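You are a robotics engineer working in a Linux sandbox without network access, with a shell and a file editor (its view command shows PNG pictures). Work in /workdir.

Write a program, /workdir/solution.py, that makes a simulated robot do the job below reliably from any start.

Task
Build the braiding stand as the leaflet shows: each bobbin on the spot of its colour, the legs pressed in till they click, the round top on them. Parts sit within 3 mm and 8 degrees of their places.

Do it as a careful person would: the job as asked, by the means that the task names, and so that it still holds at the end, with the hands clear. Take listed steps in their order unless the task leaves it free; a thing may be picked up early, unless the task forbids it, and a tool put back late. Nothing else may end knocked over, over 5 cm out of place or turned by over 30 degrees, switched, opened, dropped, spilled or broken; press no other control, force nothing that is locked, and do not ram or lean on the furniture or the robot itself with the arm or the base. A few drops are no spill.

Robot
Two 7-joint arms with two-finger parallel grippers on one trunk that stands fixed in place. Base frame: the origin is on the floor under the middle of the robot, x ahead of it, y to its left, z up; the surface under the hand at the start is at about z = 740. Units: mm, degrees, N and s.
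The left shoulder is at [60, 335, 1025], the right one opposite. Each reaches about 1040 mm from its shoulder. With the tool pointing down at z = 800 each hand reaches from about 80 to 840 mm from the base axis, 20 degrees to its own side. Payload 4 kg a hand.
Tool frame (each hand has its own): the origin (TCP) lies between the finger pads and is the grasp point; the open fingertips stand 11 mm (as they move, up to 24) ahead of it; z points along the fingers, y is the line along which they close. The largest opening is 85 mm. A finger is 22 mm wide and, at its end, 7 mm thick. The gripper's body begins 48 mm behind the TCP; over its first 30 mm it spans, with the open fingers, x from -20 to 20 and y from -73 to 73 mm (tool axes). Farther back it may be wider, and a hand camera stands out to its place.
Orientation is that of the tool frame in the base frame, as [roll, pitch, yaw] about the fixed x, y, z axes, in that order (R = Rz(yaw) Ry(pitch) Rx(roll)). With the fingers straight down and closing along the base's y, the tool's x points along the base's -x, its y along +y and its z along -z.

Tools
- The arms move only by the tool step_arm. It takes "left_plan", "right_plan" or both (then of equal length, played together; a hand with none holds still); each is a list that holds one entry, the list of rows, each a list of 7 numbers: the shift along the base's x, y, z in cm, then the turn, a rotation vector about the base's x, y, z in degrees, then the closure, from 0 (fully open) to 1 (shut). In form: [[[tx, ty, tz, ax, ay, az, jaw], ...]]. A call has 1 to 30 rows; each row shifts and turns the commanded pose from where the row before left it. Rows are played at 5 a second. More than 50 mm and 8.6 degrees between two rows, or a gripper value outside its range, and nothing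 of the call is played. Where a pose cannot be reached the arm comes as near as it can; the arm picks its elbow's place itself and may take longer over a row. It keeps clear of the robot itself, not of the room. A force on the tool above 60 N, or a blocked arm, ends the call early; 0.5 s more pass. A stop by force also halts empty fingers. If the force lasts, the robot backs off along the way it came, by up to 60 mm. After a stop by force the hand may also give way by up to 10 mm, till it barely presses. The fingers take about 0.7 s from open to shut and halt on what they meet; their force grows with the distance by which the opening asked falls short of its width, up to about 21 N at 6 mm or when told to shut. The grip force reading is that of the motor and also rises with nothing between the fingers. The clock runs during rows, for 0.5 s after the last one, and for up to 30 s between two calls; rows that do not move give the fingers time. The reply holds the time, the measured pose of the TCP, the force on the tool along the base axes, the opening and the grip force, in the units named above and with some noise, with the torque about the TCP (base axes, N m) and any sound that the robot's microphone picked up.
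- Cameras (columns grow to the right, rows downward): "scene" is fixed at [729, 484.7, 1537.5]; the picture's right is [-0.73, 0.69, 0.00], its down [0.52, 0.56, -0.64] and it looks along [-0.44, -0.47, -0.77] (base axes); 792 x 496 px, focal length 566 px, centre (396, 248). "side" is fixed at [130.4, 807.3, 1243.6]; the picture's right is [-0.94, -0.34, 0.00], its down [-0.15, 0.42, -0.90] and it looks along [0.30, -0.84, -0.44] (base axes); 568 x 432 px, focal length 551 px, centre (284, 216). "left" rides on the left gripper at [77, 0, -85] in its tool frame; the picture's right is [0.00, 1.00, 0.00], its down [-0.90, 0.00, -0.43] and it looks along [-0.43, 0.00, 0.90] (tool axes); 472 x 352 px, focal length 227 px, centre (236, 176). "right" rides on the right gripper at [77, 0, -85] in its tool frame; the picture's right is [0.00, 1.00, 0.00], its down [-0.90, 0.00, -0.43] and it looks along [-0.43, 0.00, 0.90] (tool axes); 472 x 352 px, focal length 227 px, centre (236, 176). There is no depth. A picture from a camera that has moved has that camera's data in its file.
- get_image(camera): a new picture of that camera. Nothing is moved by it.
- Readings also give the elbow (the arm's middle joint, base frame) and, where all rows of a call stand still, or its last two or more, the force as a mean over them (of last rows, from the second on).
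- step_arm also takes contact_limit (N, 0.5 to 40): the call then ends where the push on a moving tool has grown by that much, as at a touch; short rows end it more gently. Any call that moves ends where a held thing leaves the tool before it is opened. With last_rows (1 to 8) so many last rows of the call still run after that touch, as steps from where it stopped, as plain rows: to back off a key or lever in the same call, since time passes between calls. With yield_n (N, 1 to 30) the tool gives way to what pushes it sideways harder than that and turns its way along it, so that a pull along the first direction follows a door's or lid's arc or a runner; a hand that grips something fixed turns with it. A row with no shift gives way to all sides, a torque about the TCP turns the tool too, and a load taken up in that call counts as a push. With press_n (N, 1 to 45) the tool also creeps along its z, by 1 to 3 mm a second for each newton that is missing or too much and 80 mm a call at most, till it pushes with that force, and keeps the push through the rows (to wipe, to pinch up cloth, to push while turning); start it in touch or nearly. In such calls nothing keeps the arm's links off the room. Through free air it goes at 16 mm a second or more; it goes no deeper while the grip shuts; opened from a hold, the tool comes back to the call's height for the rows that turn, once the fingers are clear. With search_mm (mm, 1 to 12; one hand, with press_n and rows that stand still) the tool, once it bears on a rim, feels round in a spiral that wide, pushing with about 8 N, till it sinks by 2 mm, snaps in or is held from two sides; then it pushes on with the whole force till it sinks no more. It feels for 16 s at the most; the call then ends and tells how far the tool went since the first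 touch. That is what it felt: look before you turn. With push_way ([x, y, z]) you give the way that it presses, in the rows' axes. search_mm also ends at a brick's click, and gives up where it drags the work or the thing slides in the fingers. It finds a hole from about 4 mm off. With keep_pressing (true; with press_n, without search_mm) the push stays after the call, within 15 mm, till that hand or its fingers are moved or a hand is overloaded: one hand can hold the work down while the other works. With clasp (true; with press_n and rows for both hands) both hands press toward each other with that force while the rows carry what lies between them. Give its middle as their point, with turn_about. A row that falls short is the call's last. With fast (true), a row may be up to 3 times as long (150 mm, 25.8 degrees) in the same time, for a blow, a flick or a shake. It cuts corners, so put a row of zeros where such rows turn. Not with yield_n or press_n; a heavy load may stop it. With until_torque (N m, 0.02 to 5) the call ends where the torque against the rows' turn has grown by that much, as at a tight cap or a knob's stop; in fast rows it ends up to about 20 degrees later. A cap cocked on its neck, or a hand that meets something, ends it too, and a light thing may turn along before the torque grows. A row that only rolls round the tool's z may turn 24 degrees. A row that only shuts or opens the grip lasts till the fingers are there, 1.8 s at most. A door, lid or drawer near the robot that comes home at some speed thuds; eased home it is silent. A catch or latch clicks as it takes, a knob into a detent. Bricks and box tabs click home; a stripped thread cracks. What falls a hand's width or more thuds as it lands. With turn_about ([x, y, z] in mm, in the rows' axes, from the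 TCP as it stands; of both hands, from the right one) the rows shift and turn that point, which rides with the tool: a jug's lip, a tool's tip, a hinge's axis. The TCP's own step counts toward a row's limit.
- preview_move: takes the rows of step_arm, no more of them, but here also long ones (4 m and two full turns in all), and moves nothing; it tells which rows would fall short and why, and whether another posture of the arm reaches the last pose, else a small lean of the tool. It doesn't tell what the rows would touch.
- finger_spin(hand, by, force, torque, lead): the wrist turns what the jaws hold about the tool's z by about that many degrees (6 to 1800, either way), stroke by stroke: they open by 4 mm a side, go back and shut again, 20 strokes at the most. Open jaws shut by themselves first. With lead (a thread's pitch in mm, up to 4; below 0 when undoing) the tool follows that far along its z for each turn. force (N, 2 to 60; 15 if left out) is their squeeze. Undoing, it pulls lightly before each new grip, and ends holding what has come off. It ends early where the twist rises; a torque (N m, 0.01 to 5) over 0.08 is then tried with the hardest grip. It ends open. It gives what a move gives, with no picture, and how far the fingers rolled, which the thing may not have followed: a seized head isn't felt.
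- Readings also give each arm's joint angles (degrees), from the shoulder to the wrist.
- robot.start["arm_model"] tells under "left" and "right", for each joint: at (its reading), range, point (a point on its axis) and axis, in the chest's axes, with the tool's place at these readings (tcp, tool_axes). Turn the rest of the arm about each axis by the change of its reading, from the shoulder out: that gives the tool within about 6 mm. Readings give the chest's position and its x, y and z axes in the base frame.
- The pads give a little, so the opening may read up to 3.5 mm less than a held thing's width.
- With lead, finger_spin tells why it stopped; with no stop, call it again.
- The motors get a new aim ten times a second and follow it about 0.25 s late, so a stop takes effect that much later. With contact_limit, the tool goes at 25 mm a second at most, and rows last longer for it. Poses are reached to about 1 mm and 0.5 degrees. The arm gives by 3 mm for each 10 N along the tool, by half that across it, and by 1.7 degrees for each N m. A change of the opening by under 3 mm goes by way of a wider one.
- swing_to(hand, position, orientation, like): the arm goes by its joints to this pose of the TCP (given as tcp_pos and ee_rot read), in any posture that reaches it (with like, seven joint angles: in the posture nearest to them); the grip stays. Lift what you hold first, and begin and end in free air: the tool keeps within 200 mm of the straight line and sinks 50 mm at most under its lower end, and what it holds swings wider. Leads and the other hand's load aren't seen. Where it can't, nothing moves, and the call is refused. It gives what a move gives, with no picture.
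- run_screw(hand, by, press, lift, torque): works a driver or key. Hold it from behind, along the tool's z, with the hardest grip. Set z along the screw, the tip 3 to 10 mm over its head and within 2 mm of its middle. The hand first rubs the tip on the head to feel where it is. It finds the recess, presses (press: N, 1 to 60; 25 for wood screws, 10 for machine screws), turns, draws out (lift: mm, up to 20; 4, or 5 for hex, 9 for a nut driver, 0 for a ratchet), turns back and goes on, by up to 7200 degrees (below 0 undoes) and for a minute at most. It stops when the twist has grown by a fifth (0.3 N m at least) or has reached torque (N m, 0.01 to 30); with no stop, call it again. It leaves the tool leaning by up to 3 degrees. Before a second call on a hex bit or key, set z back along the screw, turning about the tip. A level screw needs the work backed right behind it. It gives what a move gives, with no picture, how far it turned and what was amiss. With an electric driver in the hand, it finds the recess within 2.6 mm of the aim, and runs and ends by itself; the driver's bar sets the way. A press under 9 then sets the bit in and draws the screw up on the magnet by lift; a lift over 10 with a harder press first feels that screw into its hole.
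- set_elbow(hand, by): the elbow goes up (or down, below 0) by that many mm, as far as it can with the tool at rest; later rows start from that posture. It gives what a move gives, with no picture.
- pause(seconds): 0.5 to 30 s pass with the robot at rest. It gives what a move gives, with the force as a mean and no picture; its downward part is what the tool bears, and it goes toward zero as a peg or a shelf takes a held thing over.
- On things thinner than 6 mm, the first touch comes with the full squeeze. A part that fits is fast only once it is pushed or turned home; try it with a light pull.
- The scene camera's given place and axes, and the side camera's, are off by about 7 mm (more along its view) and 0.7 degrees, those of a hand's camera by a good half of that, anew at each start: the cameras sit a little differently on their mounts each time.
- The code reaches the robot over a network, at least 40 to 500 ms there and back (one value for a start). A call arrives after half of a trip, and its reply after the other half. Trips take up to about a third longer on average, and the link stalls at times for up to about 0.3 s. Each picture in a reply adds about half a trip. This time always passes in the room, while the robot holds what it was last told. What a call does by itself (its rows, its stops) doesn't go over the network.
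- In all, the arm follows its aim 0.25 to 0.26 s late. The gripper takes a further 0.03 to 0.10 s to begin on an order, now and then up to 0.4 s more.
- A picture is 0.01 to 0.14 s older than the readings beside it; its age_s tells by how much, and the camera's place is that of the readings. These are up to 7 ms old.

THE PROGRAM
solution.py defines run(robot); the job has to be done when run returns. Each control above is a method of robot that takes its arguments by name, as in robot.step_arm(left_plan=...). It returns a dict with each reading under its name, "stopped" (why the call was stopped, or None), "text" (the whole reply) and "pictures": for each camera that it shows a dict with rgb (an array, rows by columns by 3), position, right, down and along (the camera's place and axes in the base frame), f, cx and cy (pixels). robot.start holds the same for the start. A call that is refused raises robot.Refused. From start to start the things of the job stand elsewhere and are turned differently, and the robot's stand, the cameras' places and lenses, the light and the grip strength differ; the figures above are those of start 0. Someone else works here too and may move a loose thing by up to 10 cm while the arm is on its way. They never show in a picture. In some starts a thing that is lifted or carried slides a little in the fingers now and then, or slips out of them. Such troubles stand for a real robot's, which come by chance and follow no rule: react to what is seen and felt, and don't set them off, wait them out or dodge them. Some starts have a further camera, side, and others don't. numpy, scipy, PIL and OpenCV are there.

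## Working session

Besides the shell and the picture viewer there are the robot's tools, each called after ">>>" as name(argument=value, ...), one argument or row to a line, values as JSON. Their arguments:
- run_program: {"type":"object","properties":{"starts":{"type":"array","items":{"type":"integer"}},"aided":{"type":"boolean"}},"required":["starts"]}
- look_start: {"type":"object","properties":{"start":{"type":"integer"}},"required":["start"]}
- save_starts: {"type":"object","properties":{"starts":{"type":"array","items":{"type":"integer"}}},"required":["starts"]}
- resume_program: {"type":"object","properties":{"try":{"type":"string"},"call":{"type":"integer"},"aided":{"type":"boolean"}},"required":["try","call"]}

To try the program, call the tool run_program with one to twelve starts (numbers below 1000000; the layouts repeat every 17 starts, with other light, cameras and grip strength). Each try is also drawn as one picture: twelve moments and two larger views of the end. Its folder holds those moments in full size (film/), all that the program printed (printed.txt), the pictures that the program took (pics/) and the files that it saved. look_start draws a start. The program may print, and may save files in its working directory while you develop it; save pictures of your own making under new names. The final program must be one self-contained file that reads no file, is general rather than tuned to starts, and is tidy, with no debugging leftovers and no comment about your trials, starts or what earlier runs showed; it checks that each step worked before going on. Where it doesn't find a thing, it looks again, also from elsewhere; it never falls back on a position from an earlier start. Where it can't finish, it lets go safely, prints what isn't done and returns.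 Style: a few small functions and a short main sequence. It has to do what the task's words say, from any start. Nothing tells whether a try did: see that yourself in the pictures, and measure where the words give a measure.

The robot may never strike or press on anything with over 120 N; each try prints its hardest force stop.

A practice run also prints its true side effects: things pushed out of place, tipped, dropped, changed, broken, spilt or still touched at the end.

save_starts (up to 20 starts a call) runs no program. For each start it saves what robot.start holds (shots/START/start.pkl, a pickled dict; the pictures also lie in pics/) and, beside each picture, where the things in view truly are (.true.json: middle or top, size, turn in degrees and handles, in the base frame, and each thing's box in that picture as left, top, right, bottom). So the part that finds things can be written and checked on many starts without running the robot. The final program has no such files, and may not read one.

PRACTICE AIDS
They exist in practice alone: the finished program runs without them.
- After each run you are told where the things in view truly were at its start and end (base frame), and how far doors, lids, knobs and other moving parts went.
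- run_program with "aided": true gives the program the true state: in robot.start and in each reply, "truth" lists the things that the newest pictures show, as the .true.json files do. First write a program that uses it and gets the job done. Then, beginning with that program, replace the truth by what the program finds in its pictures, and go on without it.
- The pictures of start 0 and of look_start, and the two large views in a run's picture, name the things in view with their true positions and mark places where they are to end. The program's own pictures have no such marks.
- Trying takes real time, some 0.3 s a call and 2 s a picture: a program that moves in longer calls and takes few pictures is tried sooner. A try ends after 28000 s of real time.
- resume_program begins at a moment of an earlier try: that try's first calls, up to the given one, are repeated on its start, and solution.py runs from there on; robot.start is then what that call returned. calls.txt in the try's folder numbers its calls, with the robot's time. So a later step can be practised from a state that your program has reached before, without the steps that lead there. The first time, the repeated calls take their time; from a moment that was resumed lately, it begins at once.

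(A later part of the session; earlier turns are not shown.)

```bash
cd /workdir && cat dev/hook.py dev/calls.py; cat runs/011_start0/trace.txt
```

```text
# ---- development hook: records every call, traces the steps
import pickle as _pickle, traceback as _tb, time as _time
np.set_printoptions(suppress=True, linewidth=200, precision=1)
_S = {'truth': {}, 'n': 0, 't': 0, 'pics': 0}
_trace = []
_print = print
def _say(*a): _trace.append(' '.join(map(str, (f"[{_S['n']} {_S['t']:.0f}s p{_S['pics']}]", *a))))
def print(*a): _say('PRINT', *a); _print(*a)
class _Spy:
    def __init__(s, robot):
        s._r, s.start, s.Refused = robot, robot.start, robot.Refused
        s.log = [('start', {}, robot.start)]
    def __getattr__(s, name):
        def call(**kw):
            out = getattr(s._r, name)(**kw)
            s.log.append((name, kw, out)); _S['n'] += 1; _S['t'] = out.get('time_s', _S['t'])
            if name == 'get_image': _S['pics'] += 1; _S['truth'] = out.get('truth', [])
            else:
                odd = [l for l in out['text'].split('\n') if any(w in l for w in ("heard", "stopped", "short", "out of reach", "felt", "search", "sank"))]
                if odd: _say('   >', ' | '.join(l.split('; the commanded')[0].replace('the force on the tool changed by as much as was asked', 'touch')[:170] for l in odd), {k: v for k, v in kw.items() if 'plan' not in k}, [out.get(k[:-4] + 'wrist_force') for k in kw if 'plan' in k])
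            return out
        return call
def _err(thing):
    if thing.pose is None: return ''
    key = thing.name.split()[0]
    c = apply(thing.pose, thing.shape.middle)
    tt = [t for t in _S['truth'] if key in t['name']]
    tilt = angle(thing.pose[:3, 2], UP)
    if not tt: return f"at {c} tilt {tilt:.1f}"
    t = min(tt, key=lambda t: norm(c - t['centre']))
    return f"at {c} tilt {tilt:.1f}/{t['tilt']} err {c - t['centre']}"
def _wrap(owner, name, tell):
    f = owner[name] if isinstance(owner, dict) else getattr(owner, name)
    def g(*a, **k):
        t = _time.process_time()
        r = f(*a, **k)
        m = tell(r, *a, **k)
        if m: _say(name, m, f"({_time.process_time() - t:.0f}s)" if _time.process_time() - t > 3 else '')
        return r
    owner.__setitem__(name, g) if isinstance(owner, dict) else setattr(owner, name, g)
_G = globals()
_wrap(_G, 'search', lambda r, *a, **k: _S.update(prev=_S.get('score', 0), score=r[1]))
_wrap(Scene, 'find', lambda r, s, th, v, **k: f"{th.name} {r} {_S.get('score', 0):.2f} {_err(th)}")
_wrap(Scene, 'confirm', lambda r, s, th, v, *a, **k: f"{th.name} {r} {_S['score']:.2f} {_err(th)}")
_wrap(_G, 'calibrate', lambda r, lens, v, b: f"{np.r_[difference(pose(), lens.mount)]} {[round(float(likeness(BASE, r, [x])[0]), 2) for x in v]}")
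_wrap(_G, 'check_grip', lambda r, arm: f"{_S['prev']:.2f}/{_S['score']:.2f} w {arm.read('gripper_width')} grip {arm.grip[:3, 3]} axis {np.degrees(arm.grip[:2, 2])} {_err(arm.load)}" + (f" off {apply(inv(arm.scene.base.pose @ arm.load.seat), arm.load.pose[:3, 3])}" if arm.load.seat is not None else ''))
_wrap(_G, 'choose_grasp', lambda r, part, *a, **k: f"===== {part.name} " + (f"{r[0].name} {r[1][:3, 3]} z {r[1][:3, 2] * 10} posture {np.array(posture(r[0].side, r[1]))}" if r[0] else 'NONE'))
_wrap(_G, 'insert', lambda r, arm, *a, **k: f"{r} short {short_of(arm, arm.scene.base.pose @ arm.load.seat):.1f}" if arm.load else str(r))
_cases = []
_cg = check_grip
def check_grip(arm):
    prior = arm.grasped
    v = _cg(arm)
    _cases.append(dict(n=_S['n'], name=arm.load.name, side=arm.name, mount=arm.lens.mount, cast=arm.lens.cast, tool=arm.pose, width=arm.read('gripper_width'), prior=prior, grip=arm.grip, base=arm.scene.base.pose, blocks=arm.scene.blocks(arm.load, arm.scene.board, arm.scene.base)))
    return v
_run = run
def run(robot):
    spy = _Spy(robot)
    try:
        _run(spy)
    except Exception:
        print(_tb.format_exc())
    finally:
        open('trace.txt', 'w').write('\n'.join(_trace) + '\n')
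        _pickle.dump(spy.log, open('log.pkl', 'wb')); _pickle.dump(_cases, open('cases.pkl', 'wb'))
import pickle,sys,numpy as np
np.set_printoptions(suppress=True,linewidth=200,precision=1)
L=pickle.load(open(f'/workdir/runs/{sys.argv[1]}/log.pkl','rb'))
for i in range(int(sys.argv[2]),min(len(L),int(sys.argv[3])+1)):
    n,kw,o=L[i]
    if n=='step_arm':
        h=[k for k in kw if 'plan' in k][0][:-5]; r=np.array(kw[h+'_plan'][0])
        print(i,h[0],len(r),'d',r[:,:3].sum(0)*10,r[:,3:6].sum(0),'jaw',r[-1,6].round(2),{k:v for k,v in kw.items() if 'plan' not in k},'->',o[h+'_tcp_pos'],'F',o[h+'_wrist_force'],'w',o[h+'_gripper_width'],o[h+'_finger_force'],'t',o['time_s'],(o['stopped'] or '')[:70],[l for l in o['text'].split('\n') if 'heard' in l])
    elif n=='get_image': print(i,'image',[(t['name'][:9],t['centre'],t['tilt']) for t in o.get('truth',[]) if len(sys.argv)>4 and sys.argv[4] in t['name']])
    else: print(i,n,o['text'][:100])
[9 18s p4] find base True 0.82 at [411.7   8.7 771.7] tilt 0.0/0 err [ 1.7  3.7 -1.3] 
[20 40s p8] calibrate [-0.1  1.1 -4.2  0.  -0.3 -0. ] [0.89, 0.86, 0.91, 0.87] 
[29 58s p12] find base True 0.80 at [413.4   9.7 773.7] tilt 0.0/0 err [3.4 4.7 0.7] 
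[41 81s p16] calibrate [-2.3 -2.1  1.6  0.2 -0.3 -0.1] [0.88, 0.84, 0.9, 0.86] 
[41 81s p16] find board True 0.59 at [387.9   4.6 755.2] tilt 0.2/0 err [-2.1 -0.4 -0.8] (3s)
[41 81s p16] find leaflet True 0.68 at [587.3  85.8 872.7] tilt 0.0/0 err [-89.7   2.8  -0.3] 
[41 81s p16] find round top True 0.75 at [ 457.2 -238.4  771.7] tilt 1.6/0 err [ 2.2  1.6 -1.3] 
[41 81s p16] find leg 1 True 0.76 at [409.7 206.1 859.8] tilt 0.2/0 err [-0.3  1.1 -0.2] 
[41 81s p16] find leg 2 True 0.71 at [409.6 266.2 859.6] tilt 0.2/0 err [-0.4  1.2 -0.4] 
[41 81s p16] find leg 3 True 0.71 at [479.9 206.5 859.6] tilt 0.2/0 err [-0.1  1.5 -0.4] 
[41 81s p16] find leg 4 True 0.58 at [479.5 266.2 858.6] tilt 0.4/0 err [-0.5  1.2 -1.4] 
[41 81s p16] find red bobbin True 0.66 at [ 315.4 -332.   771.6] tilt 2.2/0 err [2.4 1.  0.6] (3s)
[41 81s p16] find green bobbin True 0.65 at [ 261.3 -205.7  772.7] tilt 5.8/0 err [ 2.3 -0.7  1.7] 
[41 81s p16] find yellow bobbin True 0.68 at [295.9 331.4 770.7] tilt 1.6/0 err [-1.1 -0.6 -0.3] (4s)
[41 81s p16] find blue bobbin True 0.65 at [286.  163.  771.7] tilt 4.7/0 err [-0.   1.   0.7] 
[41 81s p16] find counterweight True 0.54 at [258.4 -51.7 776.4] tilt 0.4/0 err [1.4 0.3 0.4] (4s)
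[43 81s p16] choose_grasp ===== counterweight left [258.4 -51.7 786.4] z [  0.   0. -10.] posture [440.5  34.  102.2] 
[46 114s p17] confirm counterweight True 0.83 at [260.3 -52.3 775. ] tilt 0.8/0 err [ 3.3 -0.3 -1. ] 
[49 117s p18] confirm counterweight True 0.86 at [259.3 -51.8 775.9] tilt 0.2/0 err [ 2.3  0.2 -0.1] 
[54 126s p19] check_grip 0.74/0.77 w 27.5 grip [-0.1 -0.4 35.7] axis [0.  0.4] at [259.8 -51.5 820.3] tilt 0.3/0 err [2.8 0.5 0.3] off [-151.1  -55.2   32.2] 
[59 133s p20] check_grip 0.51/0.46 w 27.5 grip [-0.1 -0.2 35.6] axis [-0.3  0.4] at [410.8   4.3 835.9] tilt 0.1/0 err [ 0.8  2.3 -0.1] off [ 0.2 -0.4 47.6] 
[59 133s p20] confirm base True 0.91 at [410.7   5.8 774. ] tilt 0.1/0 err [0.7 0.8 1. ] 
[62 137s p21] check_grip 0.43/0.57 w 27.5 grip [ 0.1 -0.7 32.4] axis [12.3  0.1] at [408.6   2.  804.4] tilt 12.6/0 err [-0.4 -3.   2.4] off [ 0.4  0.8 15.9] 
[64 139s p22] check_grip 0.51/0.61 w 27.5 grip [ 1.7  0.4 33.7] axis [11.9 -0.1] at [409.    2.8 801. ] tilt 2.2/10 err [-2.  -3.2  2. ] off [-1.5 -2.3 12.1] 
[66 142s p23] check_grip 0.45/0.65 w 27.5 grip [-0.4 -0.5 35. ] axis [1.6 0.1] at [412.8  10.1 799.2] tilt 9.8/11 err [0.8 2.1 0.2] off [-0.2  0.2 10.9] 
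[68 144s p24] check_grip 0.61/0.54 w 27.5 grip [ 0.1 -0.3 35.1] axis [0.4 0.2] at [412.    8.4 801.2] tilt 5.0/5 err [1.  1.4 0.2] off [-0.   0.6 12.7] 
[69 147s p24]    > stopped in row 2 (left hand): touch {'contact_limit': 9} [[-0.3, -0.2, -1.2]]
[69 147s p24] insert True short -0.5 
[72 150s p25] confirm base True 0.91 at [410.8   5.8 773.7] tilt 0.0/0 err [0.8 0.8 0.7] 
[72 150s p25] confirm counterweight True 0.65 at [410.5   6.  788.3] tilt 4.5/0 err [0.5 1.  0.3] 
[74 150s p25] choose_grasp ===== red bobbin left [ 315.4 -329.5  781.2] z [-0.  -2.6 -9.7] posture [640.1  46.9  28.5] 
[77 158s p26] confirm red bobbin True 0.69 at [ 312.9 -332.   772.6] tilt 0.8/0 err [-0.1  1.   1.6] 
[80 162s p27] confirm red bobbin True 0.74 at [ 312.8 -332.3  772.3] tilt 0.5/0 err [-0.2  0.7  1.3] 
[85 171s p28] check_grip 0.58/0.66 w 35.3 grip [-5.2  0.1 27.8] axis [14.7 -0. ] at [ 312.2 -331.3  817.7] tilt 0.3/0 err [0.2 0.7 0.7] off [ -31.  -336.5   26.1] 
[88 175s p29] check_grip 0.55/0.65 w 35.3 grip [-5.5 -0.1 27.6] axis [14.7 -0. ] at [342.5   6.3 854.9] tilt 0.2/1 err [1.5 0.3 1.9] off [ 1.8  1.1 63.2] 
[88 175s p29] confirm base True 0.82 at [411.2   6.4 773.1] tilt 0.0/0 err [1.2 1.4 0.1] 
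[91 179s p30] check_grip 0.55/0.56 w 35.3 grip [-5.6 -0.3 27.4] axis [14.7 -0.1] at [341.3   6.2 817.8] tilt 0.4/0 err [1.3 1.2 1.8] off [ 0.1  0.2 26.7] 
[92 183s p30]    > stopped in row 2 (left hand): touch {'contact_limit': 9} [[-0.1, 1.2, 1.2]]
[92 183s p30] insert True short 1.2 
[95 186s p31] confirm base True 0.81 at [411.3   6.1 772.9] tilt 0.0/0 err [ 1.3  1.1 -0.1] 
[95 186s p31] confirm red bobbin True 0.54 at [341.    6.  792.4] tilt 0.2/0 err [1.  1.  1.4] 
[97 186s p31] choose_grasp ===== green bobbin left [ 261.3 -206.   779.7] z [  0.   0. -10.] posture [580.9  51.6  80.4] 
[100 193s p32] confirm green bobbin True 0.83 at [ 261.  -204.7  772.1] tilt 1.8/0 err [2.  0.3 1.1] 
[103 197s p33] confirm green bobbin True 0.88 at [ 260.8 -204.3  771.9] tilt 0.3/0 err [1.8 0.7 0.9] 
[108 206s p34] check_grip 0.83/0.84 w 35.8 grip [ 0.  -0.3 26.4] axis [-0.4 -0.2] at [ 261.  -204.9  816.9] tilt 0.3/0 err [2.  1.1 0.9] off [-151.9 -280.    26.1] 
[112 212s p35] check_grip 0.84/0.84 w 35.8 grip [ 0.3 -0.2 26.6] axis [-0.4 -0.1] at [411.   77.4 852.1] tilt 0.4/0 err [0.  1.4 0.1] off [ 0.4  1.3 61.2] 
[112 212s p35] confirm base True 0.88 at [410.8   5.6 774.2] tilt 0.0/0 err [0.8 0.6 1.2] 
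[115 216s p36] check_grip 0.84/0.85 w 35.8 grip [ 0.2 -0.  26.4] axis [-0.6 -0.1] at [409.   75.7 820.2] tilt 0.3/1 err [0.  1.7 0.2] off [-1.3  0.1 28. ] 
[117 219s p37] check_grip 0.81/0.81 w 35.8 grip [-0.   0.1 26.3] axis [-0.5 -0.1] at [410.1  74.9 819.1] tilt 0.3/1 err [0.1 0.9 0.1] off [-0.2 -0.8 26.8] 
[119 222s p38] check_grip 0.83/0.83 w 35.8 grip [ 0.3  0.2 26.6] axis [-0.5 -0.1] at [410.2  76.3 819.2] tilt 0.2/1 err [0.2 1.3 0.2] off [ 0.2  0.4 27. ] 
[120 225s p38]    > stopped in row 2 (left hand): touch {'contact_limit': 9} [[-0.3, -0.6, 0.9]]
[120 225s p38] insert True short -0.9 
[123 228s p39] confirm base True 0.88 at [410.7   5.7 773.9] tilt 0.1/0 err [0.7 0.7 0.9] 
[123 228s p39] confirm green bobbin True 0.71 at [410.2  75.5 791.4] tilt 0.3/0 err [0.2 1.5 0.4] 
[126 234s p39] choose_grasp ===== yellow bobbin right [295.9 331.5 777.7] z [  0.   0. -10.] posture [ 709.8   77.6 -109.5] 
[129 243s p40] confirm yellow bobbin True 0.82 at [297.4 333.3 771. ] tilt 0.2/0 err [0.4 1.3 0. ] 
[132 247s p41] confirm yellow bobbin True 0.85 at [297.4 333.1 771.5] tilt 0.3/0 err [0.4 1.1 0.5] 
[137 256s p42] check_grip 0.81/0.81 w 35.9 grip [-0.6  0.8 24.7] axis [-0.   0.2] at [296.9 333.1 817.3] tilt 0.1/0 err [-0.1  1.1  0.3] off [-181.2  328.2   25.6] 
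[141 262s p43] check_grip 0.73/0.75 w 35.9 grip [ 0.9  1.2 25.9] axis [-0.1  0.1] at [481.    6.6 850.8] tilt 0.3/0 err [-0.   1.6 -0.2] off [ 0.5  0.2 58.8] 
[141 262s p43] confirm base True 0.87 at [410.4   6.1 772.6] tilt 0.1/0 err [ 0.4  1.1 -0.4] 
[144 266s p44] check_grip 0.78/0.78 w 35.9 grip [ 0.4  1.5 25.4] axis [-0.2  0. ] at [480.3   8.5 819.6] tilt 0.2/0 err [ 0.3  1.5 -0.4] off [-0.   2.1 28.9] 
[146 268s p45] check_grip 0.80/0.80 w 35.9 grip [ 0.9  1.  25.9] axis [-0.2  0.1] at [480.4   6.7 818.2] tilt 0.3/1 err [0.4 1.7 0.2] off [-0.   0.1 27.4] 
[147 272s p45] insert True short -0.5 
[150 276s p46] confirm base True 0.83 at [410.5   6.2 772.7] tilt 0.1/0 err [ 0.5  1.2 -0.3] 
[150 276s p46] confirm yellow bobbin True 0.81 at [480.7   5.6 790.4] tilt 0.2/0 err [ 0.7  1.6 -0.6] 
[152 276s p46] choose_grasp ===== blue bobbin right [286.  163.3 778.7] z [  0.  -0. -10.] posture [550.8  47.2 -84.4] 
[155 283s p47] confirm blue bobbin True 0.82 at [286.2 163.6 771.3] tilt 0.8/0 err [0.2 1.6 0.3] 
[157 285s p48] confirm blue bobbin True 0.87 at [285.8 163.4 771.9] tilt 0.6/0 err [-0.2  1.4  0.9] 
[162 294s p49] check_grip 0.78/0.82 w 35.5 grip [-0.2  2.  27.7] axis [ 0.5 -0.6] at [285.1 163.9 815.8] tilt 0.3/0 err [0.1 1.9 0.8] off [-124.4  228.4   25.3] 
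[166 299s p50] check_grip 0.81/0.82 w 35.5 grip [ 0.8  0.9 28.4] axis [ 0.3 -0.4] at [408.7 -63.8 854.3] tilt 0.1/0 err [0.7 2.2 0.3] off [-2.2  0.  63.5] 
[166 299s p50] confirm base True 0.88 at [410.2   6.7 772.7] tilt 0.1/0 err [ 0.2  1.7 -0.3] 
[169 303s p51] check_grip 0.84/0.84 w 35.5 grip [ 0.6  1.1 28.2] axis [ 0.3 -0.5] at [411.7 -63.2 817.3] tilt 0.2/0 err [0.7 1.8 0.3] off [ 1.2  0.  26.5] 
[171 306s p52] check_grip 0.84/0.85 w 35.5 grip [ 0.7  0.7 28.4] axis [ 0.4 -0.3] at [409.3 -62.5 818.6] tilt 0.1/0 err [0.3 1.5 0.6] off [-1.   0.7 27.6] 
[173 308s p53] check_grip 0.83/0.84 w 35.5 grip [ 0.6  1.2 28.2] axis [ 0.4 -0.4] at [410.3 -61.9 818.5] tilt 0.1/0 err [0.3 2.1 0.5] off [ 0.1  1.3 27.3] 
[175 310s p54] check_grip 0.84/0.84 w 35.5 grip [ 0.8  1.2 28.4] axis [ 0.3 -0.4] at [410.6 -63.5 817.2] tilt 0.1/0 err [0.6 1.5 0.2] off [ 0.  -0.2 26. ] 
[176 314s p54]    > stopped in row 2 (right hand): touch {'contact_limit': 9} [[-0.4, 0.8, 0.3]]
[176 314s p54] insert True short -0.1 
[179 317s p55] confirm base True 0.64 at [410.4   6.8 772.9] tilt 0.1/0 err [ 0.4  1.8 -0.1] 
[179 317s p55] confirm blue bobbin True 0.70 at [410.5 -63.5 791.2] tilt 0.5/0 err [0.5 1.5 0.2] 
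[182 322s p55] choose_grasp ===== leg 1 left [409.9 206.1 939.8] z [ -0.   0. -10.] posture [435.4  55.   39.8] 
[185 328s p56] confirm leg 1 True 0.72 at [409.5 206.  860. ] tilt 0.4/0 err [-0.5  1.   0. ] 
[189 333s p57] confirm leg 1 True 0.75 at [409.9 205.4 860.2] tilt 0.5/0 err [-0.1  0.4  0.2] 
[194 342s p58] check_grip 0.63/0.67 w 17.8 grip [  0.1   0.4 180.7] axis [ 0.2 -0. ] at [409.7 205.3 907. ] tilt 0.3/0 err [-0.3  0.3  1. ] off [ 42.5 241.1  47.3] 
[199 348s p59] check_grip 0.59/0.52 w 17.8 grip [ -0.8  -1.3 180.4] axis [0.4 0.3] at [370.5 -34.9 915.2] tilt 0.5/0 err [0.5 1.1 1.2] off [ 3.   0.7 55.4] 
[199 348s p59] confirm base True 0.58 at [410.4   5.6 771.6] tilt 0.1/0 err [ 0.4  0.6 -1.4] 
[202 352s p60] check_grip 0.42/0.53 w 17.8 grip [ -0.9   0.4 180.4] axis [ 0.5 -0.1] at [367.7 -36.  877.2] tilt 0.4/1 err [-0.3  2.   1.2] off [-1.8  0.7 18.6] 
[204 354s p61] check_grip 0.55/0.53 w 17.8 grip [ -1.3   0.9 179.8] axis [ 0.1 -0.1] at [367.3 -35.4 879.1] tilt 0.1/0 err [-0.7  2.6  2.1] off [-1.2  0.7 20.2] 
[206 357s p62] check_grip 0.53/0.59 w 17.8 grip [ -1.2   0.6 179.8] axis [-0.1 -0.5] at [368.8 -35.7 877.6] tilt 0.5/0 err [-0.2  2.3  1.6] off [-0.4  0.2 18.7] 
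[207 360s p62]    > heard: snap | stopped in row 2 (left hand): touch {'contact_limit': 9} [[-0.5, 2.9, 1.2]]
[207 360s p62] insert True short 2.6 
[210 363s p63] confirm base True 0.57 at [410.4   5.  772.3] tilt 0.1/0 err [ 0.4  0.  -0.7] 
[210 363s p63] confirm leg 1 True 0.61 at [368.4 -35.7 861.8] tilt 0.5/0 err [0.4 1.3 1.8] 
[212 363s p63] choose_grasp ===== leg 3 left [480.  206.3 939.6] z [ -0.   0. -10.] posture [493.3  59.2  43. ] 
[215 369s p64] confirm leg 3 True 0.77 at [479.8 206.4 858.8] tilt 0.6/0 err [-0.2  1.4 -1.2] 
[219 374s p65] confirm leg 3 True 0.75 at [479.8 205.4 860.2] tilt 0.5/0 err [-0.2  0.4  0.2] 
[224 383s p66] check_grip 0.62/0.62 w 17.6 grip [ -1.3  -1.8 181.7] axis [0.4 0.6] at [478.9 206.  906. ] tilt 0.4/0 err [-1.1  1.   1. ] off [ 27.8 243.3  46.7] 
[229 389s p67] check_grip 0.55/0.61 w 17.6 grip [ -1.3  -1.2 181.5] axis [0.3 0.3] at [452.5 -35.7 914.3] tilt 0.2/1 err [0.5 2.3 0.3] off [-0.   0.6 54.9] 
[229 389s p67] confirm base True 0.54 at [410.2   4.7 772.1] tilt 0.1/0 err [ 0.2 -0.3 -0.9] 
[232 393s p68] check_grip 0.50/0.58 w 17.6 grip [  0.8  -0.7 182.4] axis [ 0.1 -0.1] at [452.8 -38.8 878.4] tilt 0.6/0 err [0.8 0.2 0.4] off [-0.9 -2.1 19.2] 
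[234 396s p69] check_grip 0.44/0.52 w 17.6 grip [ -1.3  -0.5 181.6] axis [0.4 0.3] at [452.  -34.8 878.9] tilt 0.5/1 err [-0.   1.2  0.9] off [ 0.6  2.1 19.5] 
[236 398s p70] check_grip 0.47/0.52 w 17.6 grip [ -0.8  -0.9 181.6] axis [0.1 0.3] at [453.1 -35.3 877.6] tilt 0.5/1 err [0.1 1.7 0.6] off [ 2.   1.3 18.2] 
[238 400s p71] check_grip 0.48/0.48 w 17.6 grip [ -1.9  -0.9 180.8] axis [-0.2 -0.1] at [452.4 -35.4 879.2] tilt 0.5/1 err [0.4 2.6 1.2] off [ 0.2  0.6 19.7] 
[239 403s p71]    > heard: snap | stopped in row 2 (left hand): touch {'contact_limit': 9} [[-0.3, 1.1, 1.3]]
[239 403s p71] insert True short 1.6 
[242 407s p72] confirm base True 0.53 at [410.3   4.5 772.3] tilt 0.1/0 err [ 0.3 -0.5 -0.7] 
[242 407s p72] confirm leg 3 True 0.69 at [452.6 -37.5 861.3] tilt 0.6/0 err [ 0.6 -0.5  1.3] 
[244 407s p72] choose_grasp ===== leg 2 left [409.8 266.4 939.6] z [ -0.   0. -10.] posture [421.3  54.2  33.9] 
[247 413s p73] confirm leg 2 True 0.67 at [409.8 266.4 858.1] tilt 0.7/0 err [-0.2  1.4 -1.9] 
[250 417s p74] confirm leg 2 True 0.71 at [409.9 264.7 861.4] tilt 0.4/0 err [-0.1 -0.3  1.4] 
[255 425s p75] check_grip 0.67/0.65 w 17.9 grip [ -0.2   1.  181.6] axis [-0.4 -0.3] at [409.8 265.8 907.7] tilt 0.3/0 err [-0.2 -0.2  1.7] off [ 44.1 218.9  48.5] 
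[260 432s p76] check_grip 0.50/0.62 w 17.9 grip [ -3.2  -0.4 181. ] axis [0.6 0. ] at [368.9  49.1 914. ] tilt 1.2/0 err [-0.1  1.1  2. ] off [ 1.5  5.  54.7] 
[260 432s p76] confirm base True 0.59 at [410.7   4.5 774.4] tilt 0.1/0 err [ 0.7 -0.5  1.4] 
[263 436s p77] check_grip 0.59/0.52 w 17.9 grip [ -2.6   0.3 181.1] axis [ 0.5 -0.1] at [367.8  45.2 878.9] tilt 0.5/1 err [-0.2  1.2  1.9] off [-0.3 -2.  17.5] 
[265 439s p78] check_grip 0.51/0.51 w 17.9 grip [ -2.8   0.  181.1] axis [ 0.5 -0.1] at [367.8  47.5 879.8] tilt 0.3/0 err [-0.2  0.5  1.8] off [-0.1  1.2 18.6] 
[267 441s p79] check_grip 0.56/0.47 w 17.9 grip [ -2.7  -0.  181.1] axis [ 0.6 -0.1] at [368.6  46.4 880.8] tilt 0.3/0 err [0.6 0.4 1.8] off [ 0.6  0.4 19.7] 
[268 444s p79]    > heard: snap | stopped in row 2 (left hand): touch {'contact_limit': 9} [[0.6, 0.3, 0.7]]
[268 444s p79] insert True short 1.1 
[271 447s p80] confirm base True 0.57 at [410.7   4.4 773.6] tilt 0.1/0 err [ 0.7 -0.6  0.6] 
[271 447s p80] confirm leg 2 True 0.66 at [368.4  45.8 862.1] tilt 0.4/0 err [ 0.4 -1.2  2.1] 
[273 447s p80] choose_grasp ===== leg 4 left [479.7 266.7 938.6] z [ -0.   0. -10.] posture [480.4  58.   20.8] 
[276 454s p81] confirm leg 4 True 0.71 at [479.6 264.1 861.7] tilt 0.3/0 err [-0.4 -0.9  1.7] 
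[280 459s p82] confirm leg 4 True 0.76 at [479.6 264.7 860.7] tilt 0.3/0 err [-0.4 -0.3  0.7] 
[285 467s p83] check_grip 0.70/0.72 w 17.7 grip [  2.6   0.3 183.3] axis [-0.4  0.1] at [479.9 265.8 904.9] tilt 0.3/0 err [-0.1 -0.2  0.9] off [ 29.7 218.5  44.3] 
[288 471s p84] check_grip 0.71/0.71 w 17.7 grip [  0.4  -0.  182.8] axis [0.2 0.1] at [451.8  47.2 913.7] tilt 0.6/0 err [-1.2  1.2  0.7] off [-0.9  1.5 53.1] 
[288 471s p84] confirm base True 0.56 at [410.4   4.1 772.1] tilt 0.1/0 err [ 0.4 -0.9 -0.9] 
[291 476s p85] check_grip 0.58/0.63 w 17.7 grip [  0.9   0.  182.9] axis [0.  0.1] at [452.3  46.9 877. ] tilt 0.2/0 err [-0.7  0.9  1. ] off [ 0.4  0.2 17.9] 
[292 478s p85]    > heard: snap | stopped in row 2 (left hand): touch {'contact_limit': 9} [[0.0, 0.8, 1.3]]
[292 478s p85] insert True short 1.9 
[295 482s p86] confirm base True 0.54 at [411.    3.8 772.6] tilt 0.1/0 err [ 1.  -1.2 -0.4] 
[295 482s p86] confirm leg 4 True 0.74 at [452.   47.  861.2] tilt 0.1/0 err [-0.   0.   1.2] 
[297 482s p86] choose_grasp ===== round top left [ 423.7 -204.9  786.7] z [  0.   0. -10.] posture [654.9  64.7  79. ] 
[301 492s p87] confirm round top True 0.72 at [ 458.4 -239.2  769.1] tilt 0.1/0 err [ 3.4  0.8 -3.9] 
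[303 494s p88] confirm round top True 0.77 at [ 457.2 -239.   770.2] tilt 1.4/0 err [ 2.2  1.  -2.8] 
[308 503s p89] check_grip 0.65/0.70 w 55.2 grip [ -2.7 -48.   25.1] axis [-0.7 -1.3] at [ 460.5 -238.7  814.9] tilt 1.7/0 err [ 1.5  1.3 -3.1] off [  47.7 -242.8 -145.9] 
[311 507s p90] check_grip 0.64/0.69 w 55.2 grip [ -2.6 -47.6  25. ] axis [-1.2 -1.1] at [ 562.8 -147.2 1015. ] tilt 0.6/2 err [ 1.8  1.8 -3. ] off [ 151.1 -152.3   54.1] 
[311 507s p90] confirm base True 0.54 at [409.8   2.8 774.5] tilt 0.1/0 err [-0.2 -2.2  1.5] 
[314 512s p91] check_grip 0.66/0.68 w 55.2 grip [ -2.5 -47.4  24.3] axis [-1.1  0.1] at [408.1   1.9 978.6] tilt 1.4/2 err [ 2.1  1.9 -2.4] off [-1.3 -1.2 16.1] 
[316 515s p92] check_grip 0.68/0.67 w 55.2 grip [ -2.7 -47.4  24.5] axis [-0.8  0.4] at [410.5   2.7 978.7] tilt 1.0/2 err [ 2.5  1.7 -2.3] off [ 1.1 -0.3 16.1] 
[318 517s p93] check_grip 0.69/0.67 w 55.2 grip [ -2.6 -47.5  24.8] axis [-0.8  0.4] at [409.3   3.  978.4] tilt 0.2/1 err [ 2.3  2.  -2.6] off [-0.2  0.  15.9] 
[319 520s p93]    > stopped in row 1 (left hand): touch {'contact_limit': 9} [[0.4, -0.3, -2.6]]
[320 526s p93]    > stopped in row 2 (left hand): it sank and bears again, or is held from two sides {'press_n': 8, 'search_mm': 4, 'push_way': [0, 0, -1]} [[0.6, 0.9, 0.9]]
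[320 526s p93] insert True short -4.3 
[323 529s p94] confirm base True 0.31 at [408.1   2.6 774.5] tilt 0.1/0 err [-1.9 -1.4  1.5] 
[323 529s p94] confirm round top True 0.71 at [412.2   5.3 958.2] tilt 0.4/0 err [ 2.2  1.3 -2.8] 
[323 529s p94] PRINT the round top doesn't seem to be in its place
[333 549s p98] find round top True 0.51 at [411.7   5.9 961.1] tilt 0.4/0 err [1.7 1.9 0.1] 
[337 557s p98] choose_grasp ===== round top right [365.8  -6.5 976.1] z [  0.  -0. -10.] posture [519.3  66.  -57.9] 
[340 564s p99] confirm round top True 0.73 at [412.2   5.8 956.4] tilt 0.9/0 err [ 2.2  1.8 -4.6] 
[342 567s p100] confirm round top True 0.77 at [411.1   5.9 957.7] tilt 0.6/0 err [ 1.1  1.9 -3.3] 
[347 575s p101] check_grip 0.64/0.68 w 55.6 grip [-0.  47.6 21.4] axis [0.5 0.7] at [ 412.     6.7 1004.4] tilt 1.2/0 err [ 0.   0.7 -1.6] off [ 4.   3.8 41.9] 
[350 579s p102] check_grip 0.66/0.69 w 55.6 grip [-0.6 47.4 21.4] axis [0.6 0.4] at [ 617.9   52.3 1015.6] tilt 0.5/1 err [-0.1  1.3 -2.4] off [209.3  53.3  52.9] 
[350 579s p102] confirm base True 0.52 at [412.7   7.6 776.4] tilt 0.1/0 err [2.7 2.6 3.4] 
[353 584s p103] check_grip 0.61/0.72 w 55.6 grip [ 0.1 48.6 22.7] axis [ 0.1 -0.5] at [413.8   9.2 977. ] tilt 1.1/1 err [ 0.8  1.2 -4. ] off [ 1.5  1.6 12.6] 
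[355 587s p104] check_grip 0.58/0.71 w 55.6 grip [ 1.2 48.  19.5] axis [-1.2  0.7] at [411.4   9.  981.5] tilt 1.4/0 err [ 0.4  2.  -0.5] off [-1.2  1.4 17.1] 
[357 589s p105] check_grip 0.68/0.68 w 55.6 grip [ 1.5 48.  19.6] axis [-1.6  0.9] at [412.1   8.3 980.3] tilt 1.1/1 err [0.1 2.3 0.3] off [-0.5  0.7 15.9] 
[358 592s p105] insert True short -3.0 
[361 596s p106] confirm base True 0.44 at [410.7   6.7 776.5] tilt 0.1/0 err [0.7 1.7 3.5] 
[361 596s p106] confirm round top True 0.71 at [410.5   7.2 961.3] tilt 2.6/0 err [0.5 2.2 0.3] 
[361 596s p106] PRINT the round top doesn't seem to be in its place
[372 622s p110] find round top True 0.50 at [411.1   6.1 963.2] tilt 1.0/0 err [1.1 1.1 2.2] 
[373 627s p110] PRINT not done: []
```

View /workdir/start0/pics/000_scene.png

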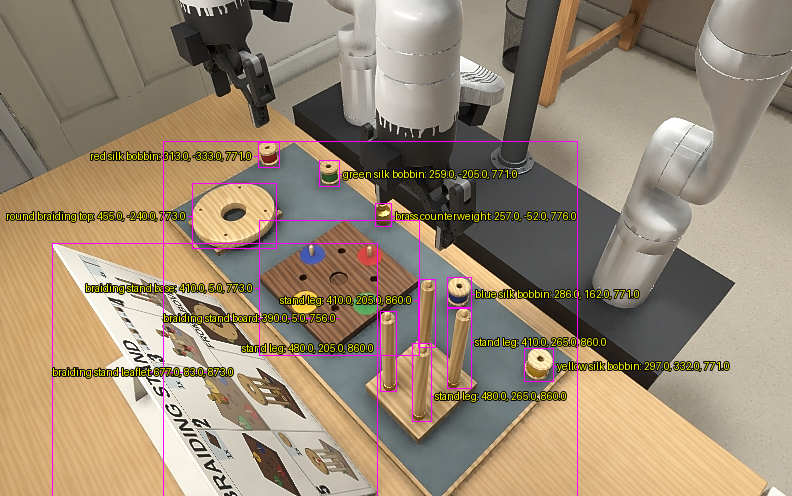

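```bash
cd /workdir && ls; ls runs; ls runs/011_start0 runs/011_start0/film; cat runs/011_start7/trace.txt | tail -60; cat dev/off.py dev/mont.py dev/case.py
```

```text
dev
mk.sh
pics
runs
shots
solution.py
start0
tmp
002_start2
003_start0
004_start0
005_start14
006_start1
006_start10
006_start11
006_start12
006_start14
006_start15
006_start16
006_start2
006_start3
006_start5
006_start8
006_start9
007_start0
008_start0
009_start14
009_start2
010_start0
010_start7
011_start0
011_start7
runs/011_start0:
calls.txt
cases.pkl
film
film.png
log.pkl
pics
printed.txt
solution.py
trace.txt

runs/011_start0/film:
00_0s.png
01_27s.png
02_51s.png
03_81s.png
04_129s.png
05_161s.png
06_214s.png
07_272s.png
08_340s.png
09_422s.png
10_526s.png
11_628s.png
[83 162s p27] check_grip 0.75/0.82 w 34.7 grip [-0.8  0.2 25.6] axis [ 0.8 -0.2] at [341.3 -45.9 819.9] tilt 0.3/0 err [0.3 0.1 2.9] off [ 0.3  0.  27.8] 
[84 165s p27]    > stopped in row 2 (right hand): touch {'contact_limit': 9} [[-0.1, -0.3, 1.0]]
[84 165s p27] insert True short 2.1 
[87 168s p28] confirm base True 0.81 at [410.9 -45.8 774. ] tilt 0.0/0 err [ 0.9 -0.8  1. ] 
[87 168s p28] confirm red bobbin True 0.61 at [340.8 -45.8 794.2] tilt 0.5/0 err [ 0.8 -0.8  3.2] 
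[90 174s p28] choose_grasp ===== green bobbin left [ 332.8 -186.3  778.5] z [  0.   0. -10.] posture [591.8  53.1  57.6] 
[93 181s p29] confirm green bobbin True 0.76 at [ 331.8 -185.5  771.4] tilt 1.1/0 err [-0.2 -0.5  0.4] 
[96 184s p30] confirm green bobbin True 0.80 at [ 331.6 -185.6  771.5] tilt 0.8/0 err [-0.4 -0.6  0.5] 
[101 192s p31] check_grip 0.74/0.77 w 35.8 grip [-0.  -0.1 26.9] axis [ 0.1 -0.4] at [ 332.1 -186.6  816.1] tilt 0.1/0 err [ 0.1 -1.6  0.1] off [ -79.1 -210.6   24.1] 
[105 197s p32] check_grip 0.76/0.79 w 35.8 grip [-0.5  0.1 26.6] axis [ 0.2 -0.3] at [410.   25.4 853.9] tilt 0.1/0 err [ 0.  -0.6  0.9] off [-0.7  1.3 61.8] 
[105 197s p32] confirm base True 0.89 at [409.8 -45.1 772.9] tilt 0.0/0 err [-0.2 -0.1 -0.1] 
[108 201s p33] check_grip 0.79/0.79 w 35.8 grip [-0.5 -0.2 26.5] axis [ 0.1 -0.2] at [409.   24.8 818.6] tilt 0.1/0 err [ 0.  -1.2  0.6] off [-0.8 -0.  27.6] 
[110 202s p34] check_grip 0.76/0.77 w 35.8 grip [-0.4  0.1 26.6] axis [ 0.1 -0.3] at [410.   24.  817.9] tilt 0.1/0 err [ 0.  -1.  -0.1] off [ 0.1 -0.6 26.9] 
[111 206s p34]    > stopped in row 2 (left hand): touch {'contact_limit': 9} [[-0.4, -0.2, 0.2]]
[111 206s p34] insert True short 0.7 
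[114 209s p35] confirm base True 0.87 at [409.7 -45.3 772.6] tilt 0.0/0 err [-0.3 -0.3 -0.4] 
[114 209s p35] confirm green bobbin True 0.51 at [409.9  24.4 791.5] tilt 0.5/0 err [-0.1 -0.6  0.5] 
[116 209s p35] choose_grasp ===== yellow bobbin left [439.4 300.7 779.3] z [ -0.  -0. -10.] posture [386.4  26.5 -65.2] 
[119 217s p36] confirm yellow bobbin True 0.74 at [438.9 301.3 771.8] tilt 0.4/0 err [-1.1  0.3  0.8] 
[121 219s p37] confirm yellow bobbin True 0.77 at [439.1 301.3 771.5] tilt 0.2/0 err [-0.9  0.3  0.5] 
[126 226s p38] check_grip 0.72/0.72 w 35.5 grip [ 0.  -0.6 27.1] axis [0.1 0.2] at [438.5 301.8 815.7] tilt 0.3/0 err [-0.5  0.8 -0.3] off [-41.7 347.2  24.8] 
[128 229s p38] PRINT Traceback (most recent call last):
  File "solution.py", line 1060, in run
    _run(spy)
    ~~~~^^^^^
  File "solution.py", line 994, in run
    install(part, arms)
    ~~~~~~~^^^^^^^^^^^^
  File "solution.py", line 958, in install
    any(insert(arm, arms) for _ in range(4))
    ~~~^^^^^^^^^^^^^^^^^^^^^^^^^^^^^^^^^^^^^
  File "solution.py", line 958, in <genexpr>
    any(insert(arm, arms) for _ in range(4))
        ~~~~~~^^^^^^^^^^^
  File "solution.py", line 1036, in g
    r = f(*a, **k)
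  File "solution.py", line 911, in insert
    carry(arm, base.pose @ part.seat, entry + 40)
    ~~~~~^^^^^^^^^^^^^^^^^^^^^^^^^^^^^^^^^^^^^^^^
  File "solution.py", line 904, in carry
    arm.travel(raised(end, height))
    ~~~~~~~~~~^^^^^^^^^^^^^^^^^^^^^
  File "solution.py", line 683, in travel
    self.play([self.pose, *path[1:]])
    ~~~~~~~~~^^^^^^^^^^^^^^^^^^^^^^^^
  File "solution.py", line 628, in play
    self.send(rows[first:first + 30], **options)
    ~~~~~~~~~^^^^^^^^^^^^^^^^^^^^^^^^^^^^^^^^^^^
  File "solution.py", line 638, in send
    self.reading = self.robot.step_arm(**{f"{self.name}_plan": [rows]}, **options)
                   ~~~~~~~~~~~~~~~~~~~^^^^^^^^^^^^^^^^^^^^^^^^^^^^^^^^^^^^^^^^^^^^
  File "solution.py", line 1015, in call
    out = getattr(s._r, name)(**kw)
    return self._answer()
           ~~~~~~~~~~~~^^
Refused: row 1 steps farther than a row can; nothing moved

import pickle,glob,sys,time
src=''.join(open(f).read() for f in sorted(glob.glob('/workdir/dev/[a-h]_*.py')))
exec(compile(src,'sol','exec'))
np.set_printoptions(suppress=True,linewidth=200,precision=2)
sys.path.insert(0,'/workdir/dev')
from mont import montage
def load(d):
    L=pickle.load(open(d+'/log.pkl','rb'))
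    T={}
    for n,kw,o in L:
        for t in o.get('truth',[]):
            k=t['name']
            if k=='stand leg': k=k+str(t['centre'][:2])
            T.setdefault(k,t)
    P={h:[o['pictures'][h] for n,kw,o in L if n=='get_image' and kw['camera']==h] for h in('left','right')}
    return L,T,P
def draw(view,items,crop=None,s=3,raw=None):
    im=np.clip(view.image[...,::-1],0,255).astype(np.uint8)
    if raw is not None: im=raw['rgb'][...,::-1].copy()
    o=np.zeros(2)
    if crop:
        sh,T=items[0]; c=view.project(apply(T,sh.middle)); o=c.round()-crop
        im=cv2.warpAffine(im,np.array([[1,0,-o[0]],[0,1,-o[1]]],float),(2*crop,2*crop))
    im=cv2.resize(im,None,fx=s,fy=s,interpolation=cv2.INTER_CUBIC)
    for sh,T in items:
        p,_=sh.outline(apply(inv(T),view.eye))
        for u in (view.project(apply(T,p))-o+.5)*s-.5:
            if abs(u).max()<5000: cv2.circle(im,tuple(int(round(v)) for v in u),1 if s>3 else 0,(255,0,255),-1)
    return im
import sys,pickle,cv2,numpy as np
def montage(ims,cols,out,size=None):
    if size: ims=[cv2.resize(i,size,interpolation=cv2.INTER_CUBIC) for i in ims]
    ims=list(ims)
    while len(ims)%cols: ims.append(0*ims[0])
    cv2.imwrite(out,np.vstack([np.hstack(ims[k:k+cols]) for k in range(0,len(ims),cols)]))
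if __name__=='__main__':
    L=pickle.load(open(sys.argv[1]+'/log.pkl','rb'))
    ims=[]
    for tag,c,r,last in L:
        if tag=='truth' or (len(sys.argv)>2 and tag not in sys.argv[2:]): continue
        a=r['pictures'][c]['rgb'][...,::-1].copy(); cv2.putText(a,tag,(5,345),0,.6,(0,0,255),1); ims.append(a)
    montage(ims,3,'tmp/a.png',(472,352))
exec(open('/workdir/dev/off.py').read())
def cases(run):
    L=pickle.load(open(f'/workdir/runs/{run}/log.pkl','rb')); C=pickle.load(open(f'/workdir/runs/{run}/cases.pkl','rb'))
    S=Scene()
    for c in C:
        o=L[c['n']][2]; c['pic']=o['pictures'][c['side']]; c['truth']=o.get('truth',[]); c['shape']=[p for p in S.parts if p.name==c['name']][0].shape
        c['view']=View(c['pic'],Lens(c['mount'],c['cast']),[apply(c['tool'],box(*b)) for b in hand_boxes(c['width'])[:7]])
    return C
```

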